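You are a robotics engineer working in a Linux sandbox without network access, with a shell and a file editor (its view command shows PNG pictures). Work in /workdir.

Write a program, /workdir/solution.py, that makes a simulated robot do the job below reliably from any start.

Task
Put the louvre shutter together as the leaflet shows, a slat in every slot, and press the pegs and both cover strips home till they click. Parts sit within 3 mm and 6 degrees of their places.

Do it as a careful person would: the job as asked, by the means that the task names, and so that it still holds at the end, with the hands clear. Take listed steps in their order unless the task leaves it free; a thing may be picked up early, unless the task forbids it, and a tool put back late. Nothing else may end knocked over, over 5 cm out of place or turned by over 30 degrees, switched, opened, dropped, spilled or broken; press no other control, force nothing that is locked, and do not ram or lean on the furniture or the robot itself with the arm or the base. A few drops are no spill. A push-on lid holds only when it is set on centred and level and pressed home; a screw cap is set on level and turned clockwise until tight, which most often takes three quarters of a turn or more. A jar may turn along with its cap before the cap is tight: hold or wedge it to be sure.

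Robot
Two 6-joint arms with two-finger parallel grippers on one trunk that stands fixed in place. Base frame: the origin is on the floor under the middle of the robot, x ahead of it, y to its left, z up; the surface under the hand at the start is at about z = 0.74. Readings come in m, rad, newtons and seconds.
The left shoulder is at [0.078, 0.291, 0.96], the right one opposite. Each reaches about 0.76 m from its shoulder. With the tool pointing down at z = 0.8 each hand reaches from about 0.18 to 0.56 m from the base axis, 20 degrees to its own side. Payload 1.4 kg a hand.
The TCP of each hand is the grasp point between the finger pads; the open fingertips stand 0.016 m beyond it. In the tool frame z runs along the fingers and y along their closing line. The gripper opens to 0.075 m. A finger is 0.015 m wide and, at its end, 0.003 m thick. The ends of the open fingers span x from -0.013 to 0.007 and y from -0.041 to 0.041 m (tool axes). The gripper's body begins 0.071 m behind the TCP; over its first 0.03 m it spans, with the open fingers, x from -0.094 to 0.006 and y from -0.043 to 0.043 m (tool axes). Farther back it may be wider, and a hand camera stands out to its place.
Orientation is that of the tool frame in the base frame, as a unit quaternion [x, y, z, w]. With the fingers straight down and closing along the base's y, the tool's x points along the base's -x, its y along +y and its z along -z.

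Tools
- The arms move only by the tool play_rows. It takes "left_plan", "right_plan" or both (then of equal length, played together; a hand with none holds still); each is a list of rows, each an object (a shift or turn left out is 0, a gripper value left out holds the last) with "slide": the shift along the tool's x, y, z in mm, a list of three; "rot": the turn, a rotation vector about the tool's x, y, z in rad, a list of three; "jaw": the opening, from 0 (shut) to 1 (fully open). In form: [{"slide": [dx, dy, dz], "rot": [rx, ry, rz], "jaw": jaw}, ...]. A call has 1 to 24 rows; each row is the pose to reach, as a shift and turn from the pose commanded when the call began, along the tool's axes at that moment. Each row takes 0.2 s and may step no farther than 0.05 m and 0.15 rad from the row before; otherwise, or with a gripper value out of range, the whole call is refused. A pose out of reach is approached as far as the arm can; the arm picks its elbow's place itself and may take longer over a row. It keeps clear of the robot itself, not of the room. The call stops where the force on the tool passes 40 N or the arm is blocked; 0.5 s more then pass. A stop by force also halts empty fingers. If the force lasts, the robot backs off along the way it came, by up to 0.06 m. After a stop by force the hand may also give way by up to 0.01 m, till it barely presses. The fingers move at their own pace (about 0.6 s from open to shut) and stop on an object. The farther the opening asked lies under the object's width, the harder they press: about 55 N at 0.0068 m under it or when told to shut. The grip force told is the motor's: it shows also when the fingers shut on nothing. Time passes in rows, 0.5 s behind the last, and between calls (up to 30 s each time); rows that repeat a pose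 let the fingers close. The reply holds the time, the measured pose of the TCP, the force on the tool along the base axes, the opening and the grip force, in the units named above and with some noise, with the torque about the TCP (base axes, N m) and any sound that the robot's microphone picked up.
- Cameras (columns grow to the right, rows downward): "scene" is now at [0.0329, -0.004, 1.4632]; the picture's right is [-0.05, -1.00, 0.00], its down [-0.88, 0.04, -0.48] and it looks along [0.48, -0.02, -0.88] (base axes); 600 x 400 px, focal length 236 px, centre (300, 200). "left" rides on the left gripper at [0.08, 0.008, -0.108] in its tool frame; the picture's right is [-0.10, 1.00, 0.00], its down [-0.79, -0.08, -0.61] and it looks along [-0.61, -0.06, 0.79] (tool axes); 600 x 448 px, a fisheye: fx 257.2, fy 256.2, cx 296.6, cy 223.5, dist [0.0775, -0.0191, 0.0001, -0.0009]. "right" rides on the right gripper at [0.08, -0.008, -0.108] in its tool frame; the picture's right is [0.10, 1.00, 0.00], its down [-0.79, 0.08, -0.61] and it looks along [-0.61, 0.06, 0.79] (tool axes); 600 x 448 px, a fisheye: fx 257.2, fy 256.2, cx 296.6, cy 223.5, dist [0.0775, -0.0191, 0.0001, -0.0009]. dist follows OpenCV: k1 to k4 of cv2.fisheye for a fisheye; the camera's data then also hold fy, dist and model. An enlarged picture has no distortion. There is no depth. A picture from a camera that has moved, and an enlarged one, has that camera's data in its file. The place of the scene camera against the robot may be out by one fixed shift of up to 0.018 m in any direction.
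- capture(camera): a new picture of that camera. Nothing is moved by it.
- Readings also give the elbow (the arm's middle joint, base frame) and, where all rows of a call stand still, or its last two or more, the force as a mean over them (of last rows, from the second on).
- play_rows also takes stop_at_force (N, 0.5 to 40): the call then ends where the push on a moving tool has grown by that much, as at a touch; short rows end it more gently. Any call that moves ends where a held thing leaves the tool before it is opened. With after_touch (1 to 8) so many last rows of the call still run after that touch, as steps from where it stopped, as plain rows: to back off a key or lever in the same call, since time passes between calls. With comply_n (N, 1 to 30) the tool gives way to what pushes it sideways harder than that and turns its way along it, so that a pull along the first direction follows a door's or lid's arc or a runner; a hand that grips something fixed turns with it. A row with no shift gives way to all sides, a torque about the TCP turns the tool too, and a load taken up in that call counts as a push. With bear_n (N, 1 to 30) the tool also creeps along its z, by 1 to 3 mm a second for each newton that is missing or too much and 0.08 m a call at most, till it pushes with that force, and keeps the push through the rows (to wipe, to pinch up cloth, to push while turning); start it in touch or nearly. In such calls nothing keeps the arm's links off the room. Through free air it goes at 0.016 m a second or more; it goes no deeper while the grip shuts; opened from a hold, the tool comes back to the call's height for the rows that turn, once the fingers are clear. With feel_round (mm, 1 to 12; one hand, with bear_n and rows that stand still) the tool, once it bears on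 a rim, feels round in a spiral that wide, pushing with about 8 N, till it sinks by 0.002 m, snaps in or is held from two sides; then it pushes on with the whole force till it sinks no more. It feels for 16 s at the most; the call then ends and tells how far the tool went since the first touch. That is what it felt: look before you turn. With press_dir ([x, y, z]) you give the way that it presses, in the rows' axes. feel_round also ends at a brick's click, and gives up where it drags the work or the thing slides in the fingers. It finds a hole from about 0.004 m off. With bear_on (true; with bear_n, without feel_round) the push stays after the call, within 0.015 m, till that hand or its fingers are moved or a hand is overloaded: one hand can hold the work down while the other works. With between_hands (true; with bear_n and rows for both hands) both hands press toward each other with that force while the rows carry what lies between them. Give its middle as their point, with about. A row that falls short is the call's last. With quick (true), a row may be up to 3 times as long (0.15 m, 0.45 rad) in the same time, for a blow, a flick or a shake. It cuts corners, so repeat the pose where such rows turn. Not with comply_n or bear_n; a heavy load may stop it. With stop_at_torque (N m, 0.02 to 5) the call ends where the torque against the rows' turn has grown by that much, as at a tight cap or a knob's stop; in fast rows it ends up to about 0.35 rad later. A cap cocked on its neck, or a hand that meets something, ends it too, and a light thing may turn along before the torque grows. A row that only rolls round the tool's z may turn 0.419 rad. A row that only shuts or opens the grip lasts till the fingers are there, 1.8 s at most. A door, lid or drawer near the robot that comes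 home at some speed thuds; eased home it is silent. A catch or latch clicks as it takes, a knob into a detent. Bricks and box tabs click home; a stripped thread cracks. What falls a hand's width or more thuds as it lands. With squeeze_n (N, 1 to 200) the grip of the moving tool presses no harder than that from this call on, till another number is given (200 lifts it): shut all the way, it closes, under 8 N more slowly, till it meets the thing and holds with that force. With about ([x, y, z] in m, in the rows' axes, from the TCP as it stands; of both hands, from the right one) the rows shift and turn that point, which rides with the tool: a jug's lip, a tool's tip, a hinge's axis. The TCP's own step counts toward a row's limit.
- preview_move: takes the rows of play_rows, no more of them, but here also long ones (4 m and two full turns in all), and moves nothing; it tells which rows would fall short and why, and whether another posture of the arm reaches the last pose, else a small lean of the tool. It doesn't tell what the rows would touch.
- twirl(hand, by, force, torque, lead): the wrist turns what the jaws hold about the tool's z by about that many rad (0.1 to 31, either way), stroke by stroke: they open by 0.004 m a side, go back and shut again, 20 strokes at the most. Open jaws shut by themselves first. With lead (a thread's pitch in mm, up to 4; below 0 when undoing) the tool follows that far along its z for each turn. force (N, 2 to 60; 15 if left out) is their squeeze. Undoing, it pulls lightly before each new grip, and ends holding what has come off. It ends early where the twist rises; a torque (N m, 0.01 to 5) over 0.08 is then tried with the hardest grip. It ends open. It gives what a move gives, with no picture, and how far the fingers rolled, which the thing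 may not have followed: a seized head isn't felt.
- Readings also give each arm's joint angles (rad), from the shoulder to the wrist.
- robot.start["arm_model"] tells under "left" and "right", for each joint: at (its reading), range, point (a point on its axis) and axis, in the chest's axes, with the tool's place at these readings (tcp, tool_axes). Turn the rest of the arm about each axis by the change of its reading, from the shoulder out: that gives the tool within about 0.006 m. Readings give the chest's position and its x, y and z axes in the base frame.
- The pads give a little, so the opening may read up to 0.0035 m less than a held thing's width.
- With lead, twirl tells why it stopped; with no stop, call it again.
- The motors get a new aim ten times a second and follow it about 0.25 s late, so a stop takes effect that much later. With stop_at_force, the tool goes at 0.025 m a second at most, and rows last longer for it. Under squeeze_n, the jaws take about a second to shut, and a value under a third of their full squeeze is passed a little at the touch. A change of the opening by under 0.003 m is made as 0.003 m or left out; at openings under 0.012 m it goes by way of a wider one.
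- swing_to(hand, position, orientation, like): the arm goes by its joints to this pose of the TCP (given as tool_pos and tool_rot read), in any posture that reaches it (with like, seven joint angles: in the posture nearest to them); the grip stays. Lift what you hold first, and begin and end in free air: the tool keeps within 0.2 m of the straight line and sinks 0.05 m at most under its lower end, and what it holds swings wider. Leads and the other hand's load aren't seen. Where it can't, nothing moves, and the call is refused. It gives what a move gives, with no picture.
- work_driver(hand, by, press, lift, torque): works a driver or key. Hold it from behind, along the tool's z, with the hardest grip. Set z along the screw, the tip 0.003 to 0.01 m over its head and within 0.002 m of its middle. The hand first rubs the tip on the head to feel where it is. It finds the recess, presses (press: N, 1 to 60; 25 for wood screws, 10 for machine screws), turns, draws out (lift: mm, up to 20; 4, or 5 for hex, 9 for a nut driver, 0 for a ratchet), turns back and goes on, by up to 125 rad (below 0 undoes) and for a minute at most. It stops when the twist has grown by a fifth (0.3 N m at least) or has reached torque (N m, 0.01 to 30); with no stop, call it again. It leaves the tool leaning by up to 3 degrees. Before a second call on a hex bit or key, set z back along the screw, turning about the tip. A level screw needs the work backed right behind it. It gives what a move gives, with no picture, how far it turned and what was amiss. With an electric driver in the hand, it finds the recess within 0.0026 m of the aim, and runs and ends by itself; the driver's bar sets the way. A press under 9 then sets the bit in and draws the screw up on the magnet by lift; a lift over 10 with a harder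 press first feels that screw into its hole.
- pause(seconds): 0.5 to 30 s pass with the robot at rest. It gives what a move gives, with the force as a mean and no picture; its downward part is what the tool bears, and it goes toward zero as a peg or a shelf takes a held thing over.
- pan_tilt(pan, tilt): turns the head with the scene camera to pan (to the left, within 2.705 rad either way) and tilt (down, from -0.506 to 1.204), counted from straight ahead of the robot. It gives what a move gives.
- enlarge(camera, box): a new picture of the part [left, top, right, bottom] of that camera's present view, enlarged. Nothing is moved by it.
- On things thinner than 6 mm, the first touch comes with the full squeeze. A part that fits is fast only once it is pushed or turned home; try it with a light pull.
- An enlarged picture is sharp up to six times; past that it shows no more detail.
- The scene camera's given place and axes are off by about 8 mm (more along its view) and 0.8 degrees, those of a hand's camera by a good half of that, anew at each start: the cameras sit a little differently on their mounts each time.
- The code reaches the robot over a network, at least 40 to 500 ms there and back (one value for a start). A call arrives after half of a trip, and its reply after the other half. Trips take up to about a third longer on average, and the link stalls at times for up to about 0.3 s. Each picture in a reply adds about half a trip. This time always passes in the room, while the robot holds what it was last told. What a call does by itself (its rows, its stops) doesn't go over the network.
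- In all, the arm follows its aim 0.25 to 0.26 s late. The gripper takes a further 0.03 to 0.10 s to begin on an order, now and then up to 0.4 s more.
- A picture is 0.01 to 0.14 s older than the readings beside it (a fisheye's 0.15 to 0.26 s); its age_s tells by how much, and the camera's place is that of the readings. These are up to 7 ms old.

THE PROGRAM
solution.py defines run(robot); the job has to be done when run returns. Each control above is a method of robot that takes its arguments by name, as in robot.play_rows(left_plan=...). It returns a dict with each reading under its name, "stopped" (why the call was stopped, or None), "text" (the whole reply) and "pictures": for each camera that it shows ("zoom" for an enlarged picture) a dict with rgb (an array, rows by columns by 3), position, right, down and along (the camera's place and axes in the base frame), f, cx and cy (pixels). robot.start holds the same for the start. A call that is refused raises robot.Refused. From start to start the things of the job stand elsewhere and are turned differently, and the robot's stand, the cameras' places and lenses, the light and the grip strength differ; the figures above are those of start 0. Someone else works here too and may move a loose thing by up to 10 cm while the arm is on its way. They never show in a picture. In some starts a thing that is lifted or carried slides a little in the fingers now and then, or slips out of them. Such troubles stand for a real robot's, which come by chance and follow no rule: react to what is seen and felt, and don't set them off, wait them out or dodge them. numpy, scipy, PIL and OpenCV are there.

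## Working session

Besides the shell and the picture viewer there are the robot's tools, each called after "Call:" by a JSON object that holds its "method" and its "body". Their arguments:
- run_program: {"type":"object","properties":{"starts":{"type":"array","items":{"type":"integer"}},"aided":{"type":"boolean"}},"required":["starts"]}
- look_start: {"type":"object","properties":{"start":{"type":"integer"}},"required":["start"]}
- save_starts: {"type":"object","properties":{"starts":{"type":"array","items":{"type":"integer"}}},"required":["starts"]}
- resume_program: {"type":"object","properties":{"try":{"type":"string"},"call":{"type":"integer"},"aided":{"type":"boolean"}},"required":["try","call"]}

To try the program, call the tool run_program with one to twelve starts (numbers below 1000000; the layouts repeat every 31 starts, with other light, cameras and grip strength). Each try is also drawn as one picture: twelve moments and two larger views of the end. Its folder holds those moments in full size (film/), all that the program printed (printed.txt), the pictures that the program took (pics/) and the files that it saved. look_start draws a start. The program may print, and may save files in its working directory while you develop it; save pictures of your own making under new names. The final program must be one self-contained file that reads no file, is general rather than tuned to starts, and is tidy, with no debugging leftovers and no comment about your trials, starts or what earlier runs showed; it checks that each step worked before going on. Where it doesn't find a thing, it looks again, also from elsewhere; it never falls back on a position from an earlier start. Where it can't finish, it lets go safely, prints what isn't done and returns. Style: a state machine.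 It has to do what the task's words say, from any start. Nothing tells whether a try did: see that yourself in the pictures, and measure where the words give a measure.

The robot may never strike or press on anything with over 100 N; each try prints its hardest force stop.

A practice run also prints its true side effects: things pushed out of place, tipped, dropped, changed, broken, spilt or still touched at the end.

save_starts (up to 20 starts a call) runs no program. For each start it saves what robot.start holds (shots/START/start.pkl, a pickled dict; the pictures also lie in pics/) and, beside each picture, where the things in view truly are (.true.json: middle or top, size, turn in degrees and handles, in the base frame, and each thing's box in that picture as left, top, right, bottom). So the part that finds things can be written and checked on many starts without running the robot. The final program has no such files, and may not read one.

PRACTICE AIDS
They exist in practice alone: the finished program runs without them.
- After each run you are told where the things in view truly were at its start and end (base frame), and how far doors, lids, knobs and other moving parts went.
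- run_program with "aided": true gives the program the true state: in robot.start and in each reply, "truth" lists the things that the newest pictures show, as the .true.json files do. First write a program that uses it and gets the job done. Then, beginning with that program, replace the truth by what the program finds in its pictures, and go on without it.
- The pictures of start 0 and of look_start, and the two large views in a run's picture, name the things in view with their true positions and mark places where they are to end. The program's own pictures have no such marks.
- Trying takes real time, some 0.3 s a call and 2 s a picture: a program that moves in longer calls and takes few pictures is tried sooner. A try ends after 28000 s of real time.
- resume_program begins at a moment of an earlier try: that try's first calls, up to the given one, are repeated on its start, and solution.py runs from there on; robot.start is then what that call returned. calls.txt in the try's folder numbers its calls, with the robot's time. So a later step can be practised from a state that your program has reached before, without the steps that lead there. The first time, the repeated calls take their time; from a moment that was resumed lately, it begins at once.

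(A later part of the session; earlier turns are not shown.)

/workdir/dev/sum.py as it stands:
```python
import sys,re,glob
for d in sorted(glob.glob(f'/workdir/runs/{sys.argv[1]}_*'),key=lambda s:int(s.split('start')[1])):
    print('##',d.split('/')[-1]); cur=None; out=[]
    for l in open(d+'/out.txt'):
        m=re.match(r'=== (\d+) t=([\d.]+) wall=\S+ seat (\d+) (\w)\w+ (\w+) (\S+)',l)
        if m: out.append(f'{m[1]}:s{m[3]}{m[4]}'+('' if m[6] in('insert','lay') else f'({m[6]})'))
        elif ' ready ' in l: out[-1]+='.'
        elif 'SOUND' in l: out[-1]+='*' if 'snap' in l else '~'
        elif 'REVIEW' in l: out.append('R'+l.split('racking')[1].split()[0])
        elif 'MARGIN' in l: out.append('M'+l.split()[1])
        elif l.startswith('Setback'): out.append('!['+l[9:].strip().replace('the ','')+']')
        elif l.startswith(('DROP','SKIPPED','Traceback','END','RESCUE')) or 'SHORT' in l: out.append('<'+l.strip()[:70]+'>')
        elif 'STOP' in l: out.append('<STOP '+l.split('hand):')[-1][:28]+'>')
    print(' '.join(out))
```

Call:
{"method": "run_program", "body": {"starts": [63,64,65,66,67,68,69,70,71,72,73,74]}}

```text
start 63: the program ran to its end; ended at 1417 s after 846 calls; force stops 0; side effects: none; picture: runs/041_start63/film.png
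truly, at the start (base frame, m): slotted stile middle [0.651, -0.063, 0.756], turned 90.0 degrees; slotted stile middle [0.505, -0.446, 0.756], turned -2.0 degrees; tenoned rail middle [0.416, -0.052, 0.756], turned -130.0 degrees; tenoned rail middle [0.569, -0.308, 0.756], turned -61.0 degrees; louvre slat middle [0.318, 0.196, 0.768], turned -3.0 degrees; louvre slat middle [0.351, 0.194, 0.768], turned -3.0 degrees; louvre slat middle [0.384, 0.193, 0.768], turned -3.0 degrees; louvre slat middle [0.417, 0.191, 0.768], turned -3.0 degrees; louvre slat middle [0.45, 0.189, 0.768], turned -3.0 degrees; louvre slat middle [0.483, 0.188, 0.768], turned -3.0 degrees; louvre slat middle [0.515, 0.186, 0.768], turned -3.0 degrees; louvre slat middle [0.548, 0.184, 0.768], turned -3.0 degrees; louvre slat middle [0.581, 0.183, 0.768], turned -3.0 degrees; walnut peg middle [0.439, -0.293, 0.765], turned 56.0 degrees; walnut peg middle [0.421, -0.32, 0.765], turned 56.0 degrees; walnut peg middle [0.404, -0.346, 0.765], turned 56.0 degrees
truly, at the end (base frame, m): slotted stile middle [0.313, -0.105, 0.756], turned 91.0 degrees; slotted stile middle [0.47, -0.101, 0.756], turned 91.0 degrees; tenoned rail middle [0.389, 0.034, 0.756], turned -89.0 degrees; tenoned rail middle [0.395, -0.24, 0.756], turned -89.0 degrees; louvre slat middle [0.39, -0.003, 0.757], turned 92.0 degrees; louvre slat middle [0.389, -0.028, 0.757], turned 92.0 degrees; louvre slat middle [0.391, -0.053, 0.757], turned 92.0 degrees; louvre slat middle [0.392, -0.078, 0.757], turned 92.0 degrees; louvre slat middle [0.391, -0.103, 0.757], turned 92.0 degrees; louvre slat middle [0.392, -0.128, 0.757], turned 92.0 degrees; louvre slat middle [0.392, -0.153, 0.757], turned -88.0 degrees; louvre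 slat middle [0.393, -0.178, 0.757], turned -88.0 degrees; louvre slat middle [0.394, -0.203, 0.757], turned -88.0 degrees; walnut peg middle [0.469, -0.238, 0.764], turned -111.0 degrees; walnut peg middle [0.32, -0.242, 0.765], turned 70.0 degrees; walnut peg middle [0.463, 0.036, 0.764], turned 70.0 degrees

start 64: the program ran to its end; ended at 1180 s after 632 calls; force stops 0; side effects: none; picture: runs/041_start64/film.png
truly, at the start (base frame, m): slotted stile middle [0.571, -0.032, 0.756], turned 102.0 degrees; slotted stile middle [0.512, -0.289, 0.756], turned -179.0 degrees; tenoned rail middle [0.447, -0.05, 0.756], turned 13.0 degrees; tenoned rail middle [0.341, -0.09, 0.756], turned 1.0 degrees; louvre slat middle [0.343, 0.242, 0.768], turned 1.0 degrees; louvre slat middle [0.376, 0.243, 0.768], turned 1.0 degrees; louvre slat middle [0.409, 0.243, 0.768], turned 1.0 degrees; louvre slat middle [0.442, 0.244, 0.768], turned 1.0 degrees; louvre slat middle [0.475, 0.244, 0.768], turned 1.0 degrees; louvre slat middle [0.508, 0.245, 0.768], turned 1.0 degrees; louvre slat middle [0.541, 0.245, 0.768], turned 1.0 degrees; louvre slat middle [0.574, 0.246, 0.768], turned 1.0 degrees; louvre slat middle [0.607, 0.247, 0.768], turned 1.0 degrees; walnut peg middle [0.267, -0.175, 0.765], turned 99.0 degrees; walnut peg middle [0.272, -0.207, 0.765], turned 99.0 degrees; walnut peg middle [0.277, -0.238, 0.765], turned 99.0 degrees
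truly, at the end (base frame, m): slotted stile middle [0.315, -0.061, 0.756], turned 100.0 degrees; slotted stile middle [0.469, -0.032, 0.756], turned 100.0 degrees; tenoned rail middle [0.367, 0.089, 0.756], turned 101.0 degrees; tenoned rail middle [0.417, -0.181, 0.756], turned -79.0 degrees; louvre slat middle [0.374, 0.052, 0.757], turned 101.0 degrees; louvre slat middle [0.378, 0.027, 0.757], turned 101.0 degrees; louvre slat middle [0.383, 0.003, 0.757], turned 101.0 degrees; louvre slat middle [0.387, -0.022, 0.757], turned 101.0 degrees; louvre slat middle [0.392, -0.047, 0.757], turned 101.0 degrees; louvre slat middle [0.397, -0.071, 0.757], turned -79.0 degrees; louvre slat middle [0.401, -0.096, 0.757], turned -79.0 degrees; louvre slat middle [0.406, -0.12, 0.757], turned -79.0 degrees; louvre slat middle [0.41, -0.145, 0.757], turned -79.0 degrees; walnut peg middle [0.44, 0.102, 0.764], turned -59.0 degrees; walnut peg middle [0.49, -0.167, 0.764], turned -100.0 degrees; walnut peg middle [0.344, -0.195, 0.764], turned -120.0 degrees

start 65: the program ran to its end; ended at 1290 s after 756 calls; force stops 0; side effects: none; picture: runs/041_start65/film.png
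truly, at the start (base frame, m): slotted stile middle [0.481, 0.12, 0.756], turned 167.0 degrees; slotted stile middle [0.526, -0.371, 0.756], turned 3.0 degrees; tenoned rail middle [0.516, -0.039, 0.756], turned 162.0 degrees; tenoned rail middle [0.629, -0.094, 0.756], turned 12.0 degrees; louvre slat middle [0.376, 0.267, 0.768], turned 2.0 degrees; louvre slat middle [0.409, 0.268, 0.768], turned 2.0 degrees; louvre slat middle [0.442, 0.269, 0.768], turned 2.0 degrees; louvre slat middle [0.475, 0.27, 0.768], turned 2.0 degrees; louvre slat middle [0.508, 0.271, 0.768], turned 2.0 degrees; louvre slat middle [0.541, 0.272, 0.768], turned 2.0 degrees; louvre slat middle [0.574, 0.273, 0.768], turned 2.0 degrees; louvre slat middle [0.607, 0.274, 0.768], turned 2.0 degrees; louvre slat middle [0.64, 0.274, 0.768], turned 2.0 degrees; walnut peg middle [0.446, -0.188, 0.765], turned 121.0 degrees; walnut peg middle [0.462, -0.215, 0.765], turned 121.0 degrees; walnut peg middle [0.479, -0.243, 0.765], turned 121.0 degrees
truly, at the end (base frame, m): slotted stile middle [0.316, -0.003, 0.756], turned 92.0 degrees; slotted stile middle [0.472, 0.001, 0.756], turned 92.0 degrees; tenoned rail middle [0.39, 0.136, 0.756], turned -88.0 degrees; tenoned rail middle [0.398, -0.138, 0.756], turned 92.0 degrees; louvre slat middle [0.392, 0.099, 0.757], turned 92.0 degrees; louvre slat middle [0.392, 0.074, 0.757], turned 92.0 degrees; louvre slat middle [0.394, 0.049, 0.757], turned 92.0 degrees; louvre slat middle [0.394, 0.024, 0.757], turned -88.0 degrees; louvre slat middle [0.394, -0.001, 0.757], turned -88.0 degrees; louvre slat middle [0.395, -0.026, 0.757], turned -88.0 degrees; louvre slat middle [0.395, -0.051, 0.757], turned -88.0 degrees; louvre slat middle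 [0.395, -0.076, 0.757], turned -88.0 degrees; louvre slat middle [0.396, -0.101, 0.757], turned -88.0 degrees; walnut peg middle [0.316, 0.134, 0.764], turned -170.0 degrees; walnut peg middle [0.464, 0.138, 0.764], turned 152.0 degrees; walnut peg middle [0.323, -0.14, 0.764], turned -29.0 degrees

start 66: the program ran to its end; ended at 1043 s after 667 calls; force stops 0; side effects: none; picture: runs/041_start66/film.png
truly, at the start (base frame, m): slotted stile middle [0.515, 0.067, 0.756], turned -160.0 degrees; slotted stile middle [0.499, -0.082, 0.756], turned 4.0 degrees; tenoned rail middle [0.626, -0.228, 0.756], turned -89.0 degrees; tenoned rail middle [0.589, -0.3, 0.756], turned 91.0 degrees; louvre slat middle [0.367, 0.236, 0.768], turned 0.0 degrees; louvre slat middle [0.4, 0.236, 0.768], turned 0.0 degrees; louvre slat middle [0.433, 0.236, 0.768], turned 0.0 degrees; louvre slat middle [0.466, 0.236, 0.768], turned 0.0 degrees; louvre slat middle [0.499, 0.236, 0.768], turned 0.0 degrees; louvre slat middle [0.532, 0.236, 0.768], turned 0.0 degrees; louvre slat middle [0.565, 0.236, 0.768], turned 0.0 degrees; louvre slat middle [0.598, 0.235, 0.768], turned 0.0 degrees; louvre slat middle [0.631, 0.235, 0.768], turned 0.0 degrees; walnut peg middle [0.431, -0.224, 0.765], turned 71.0 degrees; walnut peg middle [0.42, -0.254, 0.765], turned 71.0 degrees; walnut peg middle [0.41, -0.284, 0.765], turned 71.0 degrees
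truly, at the end (base frame, m): slotted stile middle [0.363, -0.02, 0.756], turned 91.0 degrees; slotted stile middle [0.519, -0.015, 0.756], turned 92.0 degrees; tenoned rail middle [0.445, -0.155, 0.756], turned -88.0 degrees; tenoned rail middle [0.437, 0.119, 0.756], turned 92.0 degrees; louvre slat middle [0.438, 0.082, 0.757], turned 92.0 degrees; louvre slat middle [0.44, 0.057, 0.757], turned 92.0 degrees; louvre slat middle [0.439, 0.032, 0.757], turned 92.0 degrees; louvre slat middle [0.439, 0.007, 0.757], turned 92.0 degrees; louvre slat middle [0.441, -0.018, 0.757], turned -88.0 degrees; louvre slat middle [0.441, -0.043, 0.757], turned -88.0 degrees; louvre slat middle [0.443, -0.068, 0.757], turned -88.0 degrees; louvre slat middle [0.443, -0.093, 0.757], turned -88.0 degrees; louvre slat middle [0.444, -0.118, 0.757], turned -88.0 degrees; walnut peg middle [0.519, -0.152, 0.764], turned 51.0 degrees; walnut peg middle [0.37, -0.157, 0.764], turned -108.0 degrees; walnut peg middle [0.512, 0.122, 0.764], turned 71.0 degrees

start 67: the program ran to its end; ended at 1302 s after 778 calls; force stops 0; side effects: none; picture: runs/041_start67/film.png
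truly, at the start (base frame, m): slotted stile middle [0.531, -0.033, 0.756], turned -22.0 degrees; slotted stile middle [0.649, -0.345, 0.756], turned -8.0 degrees; tenoned rail middle [0.511, -0.191, 0.756], turned -82.0 degrees; tenoned rail middle [0.569, -0.258, 0.756], turned -91.0 degrees; louvre slat middle [0.382, 0.23, 0.768], turned 7.0 degrees; louvre slat middle [0.415, 0.234, 0.768], turned 7.0 degrees; louvre slat middle [0.447, 0.238, 0.768], turned 7.0 degrees; louvre slat middle [0.48, 0.243, 0.768], turned 7.0 degrees; louvre slat middle [0.513, 0.247, 0.768], turned 7.0 degrees; louvre slat middle [0.545, 0.251, 0.768], turned 7.0 degrees; louvre slat middle [0.578, 0.256, 0.768], turned 7.0 degrees; louvre slat middle [0.611, 0.26, 0.768], turned 7.0 degrees; louvre slat middle [0.644, 0.264, 0.768], turned 7.0 degrees; walnut peg middle [0.382, -0.208, 0.765], turned 86.0 degrees; walnut peg middle [0.38, -0.24, 0.765], turned 86.0 degrees; walnut peg middle [0.378, -0.272, 0.765], turned 86.0 degrees
truly, at the end (base frame, m): slotted stile middle [0.366, -0.019, 0.756], turned 91.0 degrees; slotted stile middle [0.523, -0.015, 0.756], turned 91.0 degrees; tenoned rail middle [0.442, 0.12, 0.756], turned -89.0 degrees; tenoned rail middle [0.447, -0.154, 0.756], turned -89.0 degrees; louvre slat middle [0.443, 0.083, 0.757], turned 91.0 degrees; louvre slat middle [0.443, 0.058, 0.757], turned 91.0 degrees; louvre slat middle [0.444, 0.033, 0.757], turned 91.0 degrees; louvre slat middle [0.443, 0.008, 0.757], turned 91.0 degrees; louvre slat middle [0.443, -0.017, 0.757], turned 91.0 degrees; louvre slat middle [0.445, -0.042, 0.757], turned -89.0 degrees; louvre slat middle [0.445, -0.067, 0.757], turned -89.0 degrees; louvre slat middle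 [0.446, -0.092, 0.757], turned -89.0 degrees; louvre slat middle [0.446, -0.117, 0.757], turned -89.0 degrees; walnut peg middle [0.516, 0.122, 0.764], turned 130.0 degrees; walnut peg middle [0.522, -0.152, 0.764], turned 71.0 degrees; walnut peg middle [0.373, -0.156, 0.764], turned -87.0 degrees

start 68: the program ran to its end; ended at 1007 s after 606 calls; force stops 0; side effects: none; picture: runs/041_start68/film.png
truly, at the start (base frame, m): slotted stile middle [0.527, -0.131, 0.756], turned -86.0 degrees; slotted stile middle [0.467, -0.409, 0.756], turned -11.0 degrees; tenoned rail middle [0.426, -0.183, 0.756], turned -19.0 degrees; tenoned rail middle [0.435, -0.322, 0.756], turned -89.0 degrees; louvre slat middle [0.255, 0.192, 0.768], turned 2.0 degrees; louvre slat middle [0.288, 0.194, 0.768], turned 2.0 degrees; louvre slat middle [0.321, 0.195, 0.768], turned 2.0 degrees; louvre slat middle [0.354, 0.196, 0.768], turned 2.0 degrees; louvre slat middle [0.387, 0.198, 0.768], turned 2.0 degrees; louvre slat middle [0.42, 0.199, 0.768], turned 2.0 degrees; louvre slat middle [0.453, 0.2, 0.768], turned 2.0 degrees; louvre slat middle [0.486, 0.202, 0.768], turned 2.0 degrees; louvre slat middle [0.519, 0.203, 0.768], turned 2.0 degrees; walnut peg middle [0.248, -0.192, 0.765], turned 96.0 degrees; walnut peg middle [0.251, -0.224, 0.765], turned 96.0 degrees; walnut peg middle [0.255, -0.256, 0.765], turned 96.0 degrees
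truly, at the end (base frame, m): slotted stile middle [0.3, -0.123, 0.756], turned 111.0 degrees; slotted stile middle [0.447, -0.068, 0.756], turned 111.0 degrees; tenoned rail middle [0.325, 0.033, 0.756], turned -69.0 degrees; tenoned rail middle [0.422, -0.224, 0.756], turned -69.0 degrees; louvre slat middle [0.339, -0.002, 0.757], turned 111.0 degrees; louvre slat middle [0.347, -0.026, 0.757], turned 111.0 degrees; louvre slat middle [0.355, -0.049, 0.757], turned 111.0 degrees; louvre slat middle [0.366, -0.072, 0.757], turned 111.0 degrees; louvre slat middle [0.373, -0.096, 0.757], turned 111.0 degrees; louvre slat middle [0.383, -0.119, 0.757], turned 111.0 degrees; louvre slat middle [0.392, -0.142, 0.757], turned 111.0 degrees; louvre slat middle [0.399, -0.166, 0.757], turned 111.0 degrees; louvre slat middle [0.409, -0.189, 0.757], turned -69.0 degrees; walnut peg middle [0.255, 0.006, 0.764], turned 11.0 degrees; walnut peg middle [0.395, 0.059, 0.764], turned -169.0 degrees; walnut peg middle [0.491, -0.198, 0.764], turned 170.0 degrees

start 69: the program ran to its end; ended at 1115 s after 723 calls; force stops 0; side effects: none; picture: runs/041_start69/film.png
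truly, at the start (base frame, m): slotted stile middle [0.315, -0.089, 0.756], turned 91.0 degrees; slotted stile middle [0.566, -0.471, 0.756], turned 4.0 degrees; tenoned rail middle [0.459, -0.273, 0.756], turned -177.0 degrees; tenoned rail middle [0.577, -0.13, 0.756], turned 18.0 degrees; louvre slat middle [0.34, 0.153, 0.768], turned 4.0 degrees; louvre slat middle [0.373, 0.156, 0.768], turned 4.0 degrees; louvre slat middle [0.406, 0.158, 0.768], turned 4.0 degrees; louvre slat middle [0.439, 0.16, 0.768], turned 4.0 degrees; louvre slat middle [0.472, 0.163, 0.768], turned 4.0 degrees; louvre slat middle [0.505, 0.165, 0.768], turned 4.0 degrees; louvre slat middle [0.538, 0.168, 0.768], turned 4.0 degrees; louvre slat middle [0.571, 0.17, 0.768], turned 4.0 degrees; louvre slat middle [0.603, 0.173, 0.768], turned 4.0 degrees; walnut peg middle [0.349, -0.317, 0.765], turned 79.0 degrees; walnut peg middle [0.343, -0.348, 0.765], turned 79.0 degrees; walnut peg middle [0.337, -0.38, 0.765], turned 79.0 degrees
truly, at the end (base frame, m): slotted stile middle [0.31, -0.117, 0.756], turned 90.0 degrees; slotted stile middle [0.467, -0.116, 0.756], turned 90.0 degrees; tenoned rail middle [0.389, -0.254, 0.756], turned 91.0 degrees; tenoned rail middle [0.388, 0.02, 0.756], turned 91.0 degrees; louvre slat middle [0.387, -0.017, 0.757], turned 90.0 degrees; louvre slat middle [0.388, -0.042, 0.757], turned 90.0 degrees; louvre slat middle [0.387, -0.067, 0.757], turned 90.0 degrees; louvre slat middle [0.388, -0.092, 0.757], turned 90.0 degrees; louvre slat middle [0.389, -0.117, 0.757], turned 90.0 degrees; louvre slat middle [0.388, -0.142, 0.757], turned 90.0 degrees; louvre slat middle [0.389, -0.167, 0.757], turned -90.0 degrees; louvre slat middle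 [0.388, -0.192, 0.757], turned -90.0 degrees; louvre slat middle [0.39, -0.217, 0.757], turned -90.0 degrees; walnut peg middle [0.314, 0.02, 0.764], turned 150.0 degrees; walnut peg middle [0.462, 0.021, 0.764], turned 149.0 degrees; walnut peg middle [0.314, -0.254, 0.764], turned -51.0 degrees

start 70: the program ran to its end; ended at 1358 s after 767 calls; force stops 0; side effects: none; picture: runs/041_start70/film.png
truly, at the start (base frame, m): slotted stile middle [0.567, -0.047, 0.756], turned -98.0 degrees; slotted stile middle [0.47, -0.457, 0.756], turned -2.0 degrees; tenoned rail middle [0.405, -0.145, 0.756], turned -147.0 degrees; tenoned rail middle [0.564, -0.324, 0.756], turned 64.0 degrees; louvre slat middle [0.303, 0.205, 0.768], turned 0.0 degrees; louvre slat middle [0.336, 0.205, 0.768], turned 0.0 degrees; louvre slat middle [0.369, 0.205, 0.768], turned 0.0 degrees; louvre slat middle [0.402, 0.205, 0.768], turned 0.0 degrees; louvre slat middle [0.435, 0.206, 0.768], turned 0.0 degrees; louvre slat middle [0.468, 0.206, 0.768], turned 0.0 degrees; louvre slat middle [0.501, 0.206, 0.768], turned 0.0 degrees; louvre slat middle [0.534, 0.206, 0.768], turned 0.0 degrees; louvre slat middle [0.567, 0.206, 0.768], turned 0.0 degrees; walnut peg middle [0.268, -0.279, 0.765], turned 111.0 degrees; walnut peg middle [0.279, -0.309, 0.765], turned 111.0 degrees; walnut peg middle [0.291, -0.339, 0.765], turned 111.0 degrees
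truly, at the end (base frame, m): slotted stile middle [0.311, -0.114, 0.756], turned 101.0 degrees; slotted stile middle [0.465, -0.084, 0.756], turned 101.0 degrees; tenoned rail middle [0.362, 0.035, 0.756], turned -79.0 degrees; tenoned rail middle [0.413, -0.234, 0.756], turned 101.0 degrees; louvre slat middle [0.369, -0.001, 0.757], turned 101.0 degrees; louvre slat middle [0.374, -0.026, 0.757], turned 101.0 degrees; louvre slat middle [0.379, -0.05, 0.757], turned 101.0 degrees; louvre slat middle [0.383, -0.075, 0.757], turned 101.0 degrees; louvre slat middle [0.389, -0.099, 0.757], turned 101.0 degrees; louvre slat middle [0.392, -0.124, 0.757], turned 101.0 degrees; louvre slat middle [0.398, -0.148, 0.757], turned 101.0 degrees; louvre slat middle [0.401, -0.173, 0.757], turned -79.0 degrees; louvre slat middle [0.407, -0.198, 0.757], turned -79.0 degrees; walnut peg middle [0.486, -0.22, 0.764], turned 22.0 degrees; walnut peg middle [0.34, -0.248, 0.764], turned -120.0 degrees; walnut peg middle [0.435, 0.049, 0.764], turned 121.0 degrees

start 71: the program ran to its end; ended at 1466 s after 841 calls; force stops 0; side effects: none; picture: runs/041_start71/film.png
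truly, at the start (base frame, m): slotted stile middle [0.628, -0.046, 0.756], turned 95.0 degrees; slotted stile middle [0.637, -0.311, 0.756], turned -162.0 degrees; tenoned rail middle [0.566, -0.442, 0.756], turned 86.0 degrees; tenoned rail middle [0.474, -0.017, 0.756], turned 83.0 degrees; louvre slat middle [0.388, 0.216, 0.768], turned 3.0 degrees; louvre slat middle [0.421, 0.218, 0.768], turned 3.0 degrees; louvre slat middle [0.454, 0.22, 0.768], turned 3.0 degrees; louvre slat middle [0.487, 0.222, 0.768], turned 3.0 degrees; louvre slat middle [0.52, 0.224, 0.768], turned 3.0 degrees; louvre slat middle [0.553, 0.226, 0.768], turned 3.0 degrees; louvre slat middle [0.586, 0.228, 0.768], turned 3.0 degrees; louvre slat middle [0.619, 0.23, 0.768], turned 3.0 degrees; louvre slat middle [0.652, 0.232, 0.768], turned 3.0 degrees; walnut peg middle [0.409, -0.294, 0.765], turned 103.0 degrees; walnut peg middle [0.416, -0.325, 0.765], turned 103.0 degrees; walnut peg middle [0.424, -0.356, 0.765], turned 103.0 degrees
truly, at the end (base frame, m): slotted stile middle [0.361, -0.096, 0.756], turned 91.0 degrees; slotted stile middle [0.518, -0.09, 0.756], turned 91.0 degrees; tenoned rail middle [0.443, -0.23, 0.756], turned 92.0 degrees; tenoned rail middle [0.437, 0.044, 0.756], turned 92.0 degrees; louvre slat middle [0.438, 0.006, 0.757], turned 92.0 degrees; louvre slat middle [0.438, -0.019, 0.757], turned 92.0 degrees; louvre slat middle [0.439, -0.044, 0.757], turned 92.0 degrees; louvre slat middle [0.439, -0.069, 0.757], turned -88.0 degrees; louvre slat middle [0.439, -0.094, 0.757], turned -88.0 degrees; louvre slat middle [0.441, -0.119, 0.757], turned -88.0 degrees; louvre slat middle [0.441, -0.144, 0.757], turned -88.0 degrees; louvre slat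 middle [0.44, -0.169, 0.757], turned -88.0 degrees; louvre slat middle [0.441, -0.194, 0.757], turned 92.0 degrees; walnut peg middle [0.363, 0.041, 0.764], turned 170.0 degrees; walnut peg middle [0.368, -0.233, 0.764], turned -51.0 degrees; walnut peg middle [0.517, -0.227, 0.764], turned 130.0 degrees

start 72: the program ran to its end; ended at 1234 s after 685 calls; force stops 0; side effects: none; picture: runs/041_start72/film.png
truly, at the start (base frame, m): slotted stile middle [0.519, 0.062, 0.756], turned 18.0 degrees; slotted stile middle [0.523, -0.372, 0.756], turned 12.0 degrees; tenoned rail middle [0.443, -0.088, 0.756], turned -81.0 degrees; tenoned rail middle [0.644, -0.118, 0.756], turned -151.0 degrees; louvre slat middle [0.442, 0.279, 0.768], turned -2.0 degrees; louvre slat middle [0.475, 0.278, 0.768], turned -2.0 degrees; louvre slat middle [0.508, 0.278, 0.768], turned -2.0 degrees; louvre slat middle [0.541, 0.277, 0.768], turned -2.0 degrees; louvre slat middle [0.574, 0.276, 0.768], turned -2.0 degrees; louvre slat middle [0.607, 0.275, 0.768], turned -2.0 degrees; louvre slat middle [0.64, 0.274, 0.768], turned -2.0 degrees; louvre slat middle [0.673, 0.273, 0.768], turned -2.0 degrees; louvre slat middle [0.706, 0.272, 0.768], turned -2.0 degrees; walnut peg middle [0.445, -0.188, 0.765], turned 78.0 degrees; walnut peg middle [0.438, -0.22, 0.765], turned 78.0 degrees; walnut peg middle [0.432, -0.251, 0.765], turned 78.0 degrees
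truly, at the end (base frame, m): slotted stile middle [0.363, 0.01, 0.756], turned 91.0 degrees; slotted stile middle [0.52, 0.014, 0.756], turned 91.0 degrees; tenoned rail middle [0.44, 0.149, 0.756], turned 91.0 degrees; tenoned rail middle [0.443, -0.125, 0.756], turned 91.0 degrees; louvre slat middle [0.44, 0.112, 0.757], turned -89.0 degrees; louvre slat middle [0.44, 0.087, 0.757], turned -89.0 degrees; louvre slat middle [0.441, 0.062, 0.757], turned -89.0 degrees; louvre slat middle [0.44, 0.037, 0.757], turned -89.0 degrees; louvre slat middle [0.44, 0.012, 0.757], turned -89.0 degrees; louvre slat middle [0.441, -0.013, 0.757], turned -89.0 degrees; louvre slat middle [0.441, -0.038, 0.757], turned -89.0 degrees; louvre slat middle [0.441, -0.063, 0.757], turned -89.0 degrees; louvre slat middle [0.442, -0.088, 0.757], turned -89.0 degrees; walnut peg middle [0.514, 0.151, 0.764], turned 111.0 degrees; walnut peg middle [0.517, -0.123, 0.764], turned 76.0 degrees; walnut peg middle [0.369, -0.127, 0.764], turned -87.0 degrees

start 73: the program ran to its end; ended at 217 s after 98 calls; force stops 0; side effects: none; picture: runs/041_start73/film.png
truly, at the start (base frame, m): slotted stile middle [0.598, -0.072, 0.756], turned -84.0 degrees; slotted stile middle [0.493, -0.388, 0.756], turned -1.0 degrees; tenoned rail middle [0.458, -0.053, 0.756], turned -137.0 degrees; tenoned rail middle [0.514, -0.45, 0.756], turned 85.0 degrees; louvre slat middle [0.347, 0.194, 0.768], turned 6.0 degrees; louvre slat middle [0.38, 0.197, 0.768], turned 6.0 degrees; louvre slat middle [0.413, 0.2, 0.768], turned 6.0 degrees; louvre slat middle [0.445, 0.203, 0.768], turned 6.0 degrees; louvre slat middle [0.478, 0.206, 0.768], turned 6.0 degrees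; louvre slat middle [0.511, 0.21, 0.768], turned 6.0 degrees; louvre slat middle [0.544, 0.213, 0.768], turned 6.0 degrees; louvre slat middle [0.577, 0.216, 0.768], turned 6.0 degrees; louvre slat middle [0.61, 0.219, 0.768], turned 6.0 degrees; walnut peg middle [0.307, -0.189, 0.765], turned 92.0 degrees; walnut peg middle [0.309, -0.221, 0.765], turned 92.0 degrees; walnut peg middle [0.31, -0.253, 0.765], turned 92.0 degrees
truly, at the end (base frame, m): slotted stile middle [0.436, -0.14, 0.756], turned 100.0 degrees; slotted stile middle [0.493, -0.388, 0.756], turned -1.0 degrees; tenoned rail middle [0.462, -0.053, 0.779], turned -126.0 degrees; tenoned rail middle [0.514, -0.45, 0.756], turned 85.0 degrees; louvre slat middle [0.347, 0.194, 0.768], turned 6.0 degrees; louvre slat middle [0.38, 0.197, 0.768], turned 6.0 degrees; louvre slat middle [0.413, 0.2, 0.768], turned 6.0 degrees; louvre slat middle [0.445, 0.203, 0.768], turned 6.0 degrees; louvre slat middle [0.478, 0.206, 0.768], turned 6.0 degrees; louvre slat middle [0.511, 0.21, 0.768], turned 6.0 degrees; louvre slat middle [0.544, 0.213, 0.768], turned 6.0 degrees; louvre slat middle [0.577, 0.216, 0.768], turned 6.0 degrees; louvre slat middle [0.61, 0.219, 0.768], turned 6.0 degrees; walnut peg middle [0.307, -0.189, 0.765], turned 92.0 degrees; walnut peg middle [0.309, -0.221, 0.765], turned 92.0 degrees; walnut peg middle [0.31, -0.253, 0.765], turned 92.0 degrees

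start 74: the program ran to its end; ended at 1182 s after 725 calls; force stops 0; side effects: none; picture: runs/041_start74/film.png
truly, at the start (base frame, m): slotted stile middle [0.696, -0.009, 0.756], turned -89.0 degrees; slotted stile middle [0.663, -0.354, 0.756], turned -5.0 degrees; tenoned rail middle [0.48, -0.052, 0.756], turned 130.0 degrees; tenoned rail middle [0.569, -0.2, 0.756], turned 123.0 degrees; louvre slat middle [0.36, 0.207, 0.768], turned 4.0 degrees; louvre slat middle [0.392, 0.209, 0.768], turned 4.0 degrees; louvre slat middle [0.425, 0.211, 0.768], turned 4.0 degrees; louvre slat middle [0.458, 0.214, 0.768], turned 4.0 degrees; louvre slat middle [0.491, 0.216, 0.768], turned 4.0 degrees; louvre slat middle [0.524, 0.218, 0.768], turned 4.0 degrees; louvre slat middle [0.557, 0.22, 0.768], turned 4.0 degrees; louvre slat middle [0.59, 0.223, 0.768], turned 4.0 degrees; louvre slat middle [0.623, 0.225, 0.768], turned 4.0 degrees; walnut peg middle [0.391, -0.184, 0.765], turned 98.0 degrees; walnut peg middle [0.395, -0.216, 0.765], turned 98.0 degrees; walnut peg middle [0.4, -0.247, 0.765], turned 98.0 degrees
truly, at the end (base frame, m): slotted stile middle [0.419, -0.081, 0.756], turned 111.0 degrees; slotted stile middle [0.565, -0.024, 0.756], turned 111.0 degrees; tenoned rail middle [0.443, 0.075, 0.756], turned 111.0 degrees; tenoned rail middle [0.541, -0.18, 0.756], turned 111.0 degrees; louvre slat middle [0.456, 0.04, 0.757], turned 111.0 degrees; louvre slat middle [0.466, 0.017, 0.757], turned 111.0 degrees; louvre slat middle [0.475, -0.006, 0.757], turned 111.0 degrees; louvre slat middle [0.483, -0.03, 0.757], turned 111.0 degrees; louvre slat middle [0.491, -0.053, 0.757], turned 111.0 degrees;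 louvre slat middle [0.5, -0.076, 0.757], turned -69.0 degrees; louvre slat middle [0.51, -0.1, 0.757], turned -69.0 degrees; louvre slat middle [0.518, -0.123, 0.757], turned -69.0 degrees; louvre slat middle [0.528, -0.146, 0.757], turned -69.0 degrees; walnut peg middle [0.512, 0.102, 0.764], turned 151.0 degrees; walnut peg middle [0.611, -0.153, 0.764], turned 90.0 degrees; walnut peg middle [0.472, -0.207, 0.764], turned -70.0 degrees
```

```bash
cd /workdir; python3 dev/sum.py 041; ls runs/041_start73; wc -l src/*.py
```

```text
## 041_start63
18:s0r(rake) ![stile is not where it was expected] 29:s0r(rake) 38:s0r 54:s1l.. 91:s2r. 128:s3r. 166:s3l(mend) 193:s4r...* 222:s5r.........* 273:s6r..* 294:s7r....* 325:s8l....... 372:s8l(tamp) 380:s9l... 404:s9l(tamp) 412:s10l............... ![slat does not enter its seat] 507:s10l............ 577:s11l... 616:s12l... 653:s13l...... 705:s13l(tamp) 713:s14l... 742:s14l(tamp) 750:s15l. 769:s16l.. 797:s16l(tamp) R2.7 807:s17r(square) R0.1 826:s17l.. <END [1, 1, 1, 1, 1, 1, 1, 1, 1, 1, 1, 1, 1, 1, 1, 1, 1, 0, 0]>
## 041_start64
18:s0r(lay!) 33:s0l 49:s1l. 83:s2r. 118:s3r <[133] SHORT ["rm can: row 9 (row 9: the arm would meet the robot's bod>. 153:s4r....* 183:s5l..* 214:s6r.* 236:s7r......* 274:s8l. 298:s9l... 321:s10l. 344:s10l(tamp) 352:s11l...... 401:s12l. 423:s12l(tamp) 431:s13l. 452:s14l.. 474:s15l.. 496:s16l...... 551:s16l(tamp) R0.3 561:s17l.... 585:s17r(tamp)* 596:s18l.. 618:s18r(tamp)* R0.3 <END [1, 1, 1, 1, 1, 1, 1, 1, 1, 1, 1, 1, 1, 1, 1, 1, 1, 1, 1]>
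## 041_start65
18:s0r(rake) 27:s0l 44:s1l.. 81:s2r.. 119:s3r. 158:s4r....* 190:s5r....* 219:s6r....* 250:s7r..... 285:s7r(mend) 314:s7r(tamp)* 324:s8l(draw) 336:s8l... 364:s8l(tamp) 373:s9l..... 414:s10l(draw) 425:s10l...... 468:s11l.... 493:s11l(tamp) 501:s12l... 527:s12l(tamp) 535:s13l.... 573:s14l. 592:s15l. 611:s16l.... 649:s16l(tamp) R2.9 660:s17l(square) R0.6 679:s16l(tamp) R0.1 689:s17l. 706:s17r(tamp)* 716:s18l.. 741:s18r(tamp)* R0.3 <END [1, 1, 1, 1, 1, 1, 1, 1, 1, 1, 1, 1, 1, 1, 1, 1, 1, 1, 1]>
## 041_start66
18:s0r(lay!) 34:s0l 50:s1r. 76:s2r. 110:s3r.. 150:s4r...* 184:s5r..* <STOP  the arm was blocked; the co> 212:s6r.* 235:s7r.* 259:s8l(draw) 271:s8l.... 301:s8l(tamp) 309:s9l(draw) 320:s9l... 345:s10l.... 371:s11l.... 410:s11l(tamp) 418:s12l. 438:s13l.. 460:s13l(tamp) 468:s14l.... 506:s15l... 529:s15l(tamp) 537:s16l... 560:s16l(tamp) R2.0 570:s17l(square) R0.8 586:s17l.... 611:s17r(tamp)* 622:s18l. 642:s18r(tamp)* R1.0 656:s16l(tamp) R1.0 <END [1, 1, 1, 1, 1, 1, 1, 1, 1, 1, 1, 1, 1, 1, 1, 1, 1, 1, 1]>
## 041_start67
18:s0r 34:s1l.. 74:s2r. 110:s3r. 148:s4r....* 181:s5l.* 206:s6r.........* 262:s7r....* 291:s8l(draw) 303:s8l. 323:s8l(tamp) 331:s9l(draw) 342:s9l. 362:s9l(tamp) 370:s10l...... 413:s10l(tamp) 421:s11l.. 442:s11l(tamp) 450:s12l... 473:s12l(tamp) 481:s13l... 504:s13l(tamp) 512:s14l.... 544:s14l(tamp) 552:s15l. 571:s16l... 607:s16l(tamp) R1.6 617:s16l(tamp) R1.6 628:s17l.. 652:s17r(tamp) R1.6 665:s17r ![strip is not where it was expected] 674:s17r(tamp) R1.6 686:s17r ![strip is not where it was expected] 695:s17r(tamp) R1.6 707:s17l.... 731:s17r(tamp)* 742:s18l.. 764:s18r(tamp)* R0.4 <END [1, 1, 1, 1, 1, 1, 1, 1, 1, 1, 1, 1, 1, 1, 1, 1, 1, 1, 1]>
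## 041_start68
18:s0r ![stile is not where it was expected] 27:s0r 44:s1r. 66:s2r. 103:s3r..... 173:s4r..* 198:s5r....* 231:s6r..* 254:s7r..* 280:s8l.... 318:s9l... 345:s10l....... 401:s11l. 422:s12l.. 445:s13l. 466:s14l. 486:s15l... 512:s16l. 531:s16l(tamp) R0.4 541:s17l.. 563:s17r(tamp)* 573:s18l.. 594:s18r(tamp)* R0.2 <END [1, 1, 1, 1, 1, 1, 1, 1, 1, 1, 1, 1, 1, 1, 1, 1, 1, 1, 1]>
## 041_start69
18:s0r 33:s1l. 68:s2r. 104:s3r.. 144:s4r.......* 197:s5r..* 222:s6r.* 244:s7r..* 268:s8l... 303:s8r(tamp) 314:s9l.. 337:s10l. 357:s11l..... 397:s12l. 417:s13l... 454:s14l........ ![slat does not enter its seat] 534:s14l.... 566:s15l..... 613:s16l. 631:s16l(tamp) R2.4 643:s17r(square) R1.1 658:s17l.... 681:s17r(tamp)* 691:s18l.. 711:s18r(tamp)* R0.8 <END [1, 1, 1, 1, 1, 1, 1, 1, 1, 1, 1, 1, 1, 1, 1, 1, 1, 1, 1]>
## 041_start70
18:s0r 34:s1l.. 73:s2r. 108:s3r. 146:s4r....* 175:s5r..* 201:s6r....* 231:s7r....* 259:s8l.... 287:s9l. 306:s9l(tamp) 314:s10l.... 341:s11l.. 364:s12l..... 408:s12l(tamp) 416:s13l. 436:s13l(tamp) 444:s14l.. 474:s14l(tamp) 482:s15l. 504:s15l(tamp) 512:s16l......... ![slat does not enter its seat] 598:s16l... 627:s16l(tamp) R2.5 637:s17l(square) R1.9 655:s17l(square) R1.9 671:s17l(square) R1.9 687:s17l(square) R0.4 704:s17l. 722:s17r(tamp)* 733:s18l. 753:s18r(tamp)* R0.4 <END [1, 1, 1, 1, 1, 1, 1, 1, 1, 1, 1, 1, 1, 1, 1, 1, 1, 1, 1]>
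## 041_start71
18:s0r 34:s1l. ![rail is not seen in its seat] 96:s0r 111:s1r............................ ![rail does not enter its seat] 256:s1l.. 293:s2r. 328:s3r(lay!) 344:s3r.... 388:s4r....* 420:s5r..* 446:s6r.* 468:s7r....* 498:s8l(draw) 510:s8l.......... 568:s8r(tamp) 577:s9l. 598:s10l(draw) 609:s10l. 630:s11l.. 651:s12l........ 707:s13l......... 756:s13l(tamp) 766:s14l. 788:s14l(tamp) 796:s15l.. 819:s16l... <END [1, 1, 1, 1, 1, 1, 1, 1, 1, 1, 1, 1, 1, 1, 1, 1, 0, 0, 0]>
## 041_start72
18:s0r(rake) 27:s0r(lay!) 43:s0r 58:s1l.. 96:s2r. 137:s3r(lay!) 153:s3l. 191:s4r..* 217:s5l.* 243:s6r........* 290:s7r.* 314:s8l(draw) 327:s8l. 347:s9l. 366:s10l. 386:s11l... 422:s12l(draw) 433:s12l.... 472:s13l. 491:s14l. 511:s15l...... 553:s16l... 591:s16l(tamp) R1.1 602:s15l(tamp) R1.1 613:s15l(tamp) R1.1 624:s17l.. 643:s17l(tamp)* 652:s18l. 673:s18l(tamp)* R1.3 <END [1, 1, 1, 1, 1, 1, 1, 1, 1, 1, 1, 1, 1, 1, 1, 1, 1, 1, 1]>
## 041_start73
18:s0r 35:s1l ![frame is not where it was] ![rail has come down on something] ![rail has come down on something] ![rail has come down on something] ![rail has come down on something] ![rail has come down on something] ![rail has come down on something] ![rail has come down on something] ![rail has come down on something] <STOP  the force on the tool chang> <END [1, 0, 0, 0, 0, 0, 0, 0, 0, 0, 0, 0, 0, 0, 0, 0, 0, 0, 0]>
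## 041_start74
18:s0r(lay!) 34:s0r(lay!) 49:s0r(rake) 57:s0r 73:s1r.. 105:s2r. 139:s3r(lay!) 155:s3l. 194:s4r....* 226:s5l..* 254:s6r..................* 336:s7r.* 360:s8l(draw) 373:s8l.. 395:s8l(tamp) 403:s9l(draw) 415:s9l.. 438:s10l.. 459:s11l..... 500:s12l. 521:s13l. 542:s14l... 580:s15l..... 620:s15l(tamp) 628:s16l. 646:s16l(tamp) R1.0 656:s17l.. 676:s17r(tamp)* 687:s18l... 711:s18r(tamp)* R1.0 <END [1, 1, 1, 1, 1, 1, 1, 1, 1, 1, 1, 1, 1, 1, 1, 1, 1, 1, 1]>
calls.pkl
calls.txt
film
film.png
logs.pkl
out.txt
pics
printed.txt
solution.py
state_18.pkl
state_35.pkl
   186 src/a_geom.py
   276 src/b_parts.py
   331 src/c_vision.py
   103 src/d_search.py
   182 src/e_hand.py
   345 src/f_cell.py
   341 src/g_survey.py
   511 src/h_plan.py
   558 src/i_work.py
   280 src/j_job.py
  3113 total
```

```bash
cd /workdir; cat runs/041_start73/out.txt | cut -c1-220; cat runs/041_start73/printed.txt | tail -20
```

```text
4 SURVEY 145 s; missing [] stile:0.88/463/4.8 stile:0.93/463/1.1 stile:0.90/463/1.4 stile:0.96/451/1.6 stile:0.97/451/2.6 rail:0.89/256/2.1 rail:0.85/259/2.5 peg holder:0.93/188/3.2 row:0.67/176,0.85/176,0.79/173,0.83/17
13 calibrate together:0.69/594 stile:0.86/325/2.7 wider0.58>0.59 stile:0.58/99/0.9 rail:0.83/247/0.9 rail:0.00/0/0.0
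17 calibrate together:0.85/935 stile:0.83/317/0.6 rail:0.93/252/3.7 stile:0.91/247/0.5 rail:0.84/133/0.2
site [ 0.442 -0.06 ] 101 0.033 9.7 38.5
site [ 0.442 -0.092] 111 0.024 9.9 38.7
site [ 0.458 -0.124] 121 0.024 10.3 39.5
site [ 0.474 -0.076] 131 0.026 10.6 40.6
site [ 0.474 -0.108] 141 0.022 11.0 46.4
SITE [38]
=== 18 t=62.4 wall=275 seat 0 right stile lay 3.2 roll 0.38 taken [ 0.  -5.6 14.1] lean [0.   0.37]
21 r look stile:0.94/371/4.6
23 r look stile:0.94/337/0.6
24 r at grasp [-1.6 -0.9 -0.3  4.9  3.8  1. ] F [-1.5 -0.1  0.8] w 55.9
29 r look held stile:0.80/151/6.3
31 r laid [ 1.4  0.2 -3.5 -3.5  2.6 -0.3] F [-1.  -0.4  4.5] w 35.7
35 r look stile:0.94/256/3.8
   inspect stile 0.0 0.0 0 0 0
=== 35 t=106.0 wall=363 seat 1 left rail insert 1.6 roll 0.0 taken [40. -0.  8.] lean [-0.25  0.  ]
38 l look rail:0.84/188/5.7
40 l look rail:0.87/184/1.1
41 l at grasp [ 2.  -0.6  0.1  7.2  0.   2.3] F [-1.7  1.5  0.8] w 48.1
45 l look held rail:0.91/152/1.1 stile:0.95/277/3.7
brace 0.9 [-25.2   4.5  32. ]
47 r look wider0.01>0.17 stile:0.01/440/1.0 wider0.01>0.92
Setback: the frame is not where it was
50 l look held rail:0.76/158/0.3
52 l laid [ -6.7   0.4 -29.8   3.2  -5.6   0.3] F [-2.4  3.1 14.3] w 35.4
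Setback: the rail has come down on something
56 l look held rail:0.80/157/0.1
58 l laid [ -6.5  -0.4 -29.8   2.7   0.5   2.2] F [-2.9  2.5 14.5] w 35.4
Setback: the rail has come down on something
62 l look held rail:0.80/157/0.1
64 l laid [ -9.7  -0.3 -28.8   1.5 -10.3   5.1] F [-1.4  3.7 17.4] w 35.4
Setback: the rail has come down on something
68 l look held wider0.74>0.75 rail:0.74/151/0.2
70 l laid [-10.3  -0.6 -28.6   5.2 -16.5   0.2] F [-2.   1.5 17.1] w 35.2
Setback: the rail has come down on something
74 l look held wider0.73>0.73 rail:0.73/151/0.4
76 l laid [ -8.5  -0.8 -29.3   2.8  -4.9  -0.5] F [-3.5  4.2 18.6] w 35.2
Setback: the rail has come down on something
80 l look held wider0.73>0.72 rail:0.73/151/0.3
82 l laid [ -7.8  -0.7 -29.    2.8  -8.6  -1.7] F [-5.   4.3 18.2] w 35.2
Setback: the rail has come down on something
86 l look held wider0.71>0.71 rail:0.71/152/0.3
88 l laid [ -9.   -0.7 -29.1   1.1  -8.1   0.5] F [-4.2  3.8 17.5] w 35.2
Setback: the rail has come down on something
92 l look held wider0.69>0.69 rail:0.69/153/0.3
94 l laid [ -9.4  -1.1 -28.4   1.   -7.7  -0.4] F [-4.8  5.4 18.6] w 35.2
Setback: the rail has come down on something
[95] STOP stopped in row 4 (left hand): the force on the tool changed by as much as was asked; the commanded pose now lies on the row's line, as far along as th
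Not done: 2 x rail, 1 x stile, 4 x peg, 9 x slat, 2 x strip
END [1, 0, 0, 0, 0, 0, 0, 0, 0, 0, 0, 0, 0, 0, 0, 0, 0, 0, 0]
wall calls/pics [431. 102.] cpu 59
```

```bash
cd /workdir; cat runs/041_start73/calls.txt | sed -n 30,60p | cut -c1-200; ls runs/041_start73/pics | tr '\n' ' '; cat dev/pic.py | head -40
```

```text
30 100.3 s play_rows
31 101.7 s play_rows
32 102.9 s play_rows
33 104.2 s play_rows
34 106.0 s play_rows
35 106.1 s capture
36 112.2 s play_rows
37 116.7 s play_rows
38 116.7 s capture
39 118.7 s play_rows
40 118.7 s capture
41 120.9 s play_rows
42 122.2 s play_rows
43 124.0 s play_rows
44 127.5 s play_rows
45 127.5 s capture
46 133.3 s play_rows
47 133.4 s capture
48 138.7 s play_rows
49 141.6 s play_rows
50 141.7 s capture
51 143.6 s play_rows
52 146.2 s play_rows
53 147.8 s play_rows
54 149.2 s play_rows
55 150.8 s play_rows
56 150.8 s capture
57 153.1 s play_rows
58 155.7 s play_rows
59 157.2 s play_rows
60 158.6 s play_rows
000_left.json 000_left.png 000_right.json 000_right.png 000_scene.json 000_scene.png 006_scene.json 006_scene.png 007_zoom.json 007_zoom.png 008_zoom.json 008_zoom.png 009_zoom.json 009_zoom.png 011_zoom.json 011_zoom.png 013_zoom.json 013_zoom.png 015_zoom.json 015_zoom.png 018_left.json 018_left.png 021_zoom.json 021_zoom.png 024_right.json 024_right.png 030_right.json 030_right.png 032_right.json 032_right.png 040_right.json 040_right.png 047_right.json 047_right.png 051_left.json 051_left.png 054_left.json 054_left.png 060_left.json 060_left.png 062_right.json 062_right.png 066_left.json 066_left.png 073_left.json 073_left.png 080_left.json 080_left.png 087_left.json 087_left.png 094_left.json 094_left.png 101_left.json 101_left.png 108_left.json 108_left.png 115_left.json 115_left.png exec(open('/workdir/dev/lib.py').read())
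ims=[]
for a in sys.argv[1:]:
    run,n=a.split(':'); L=log_at(run); n=min(k for k in L if k>=int(n)); im=np.array(L[n]['pic']['rgb']).copy(); cv2.putText(im,f'{run}:{n}',(4,14),0,.5,(255,255,255)); ims.append(im)
save(ims,min(3,len(ims)))
```

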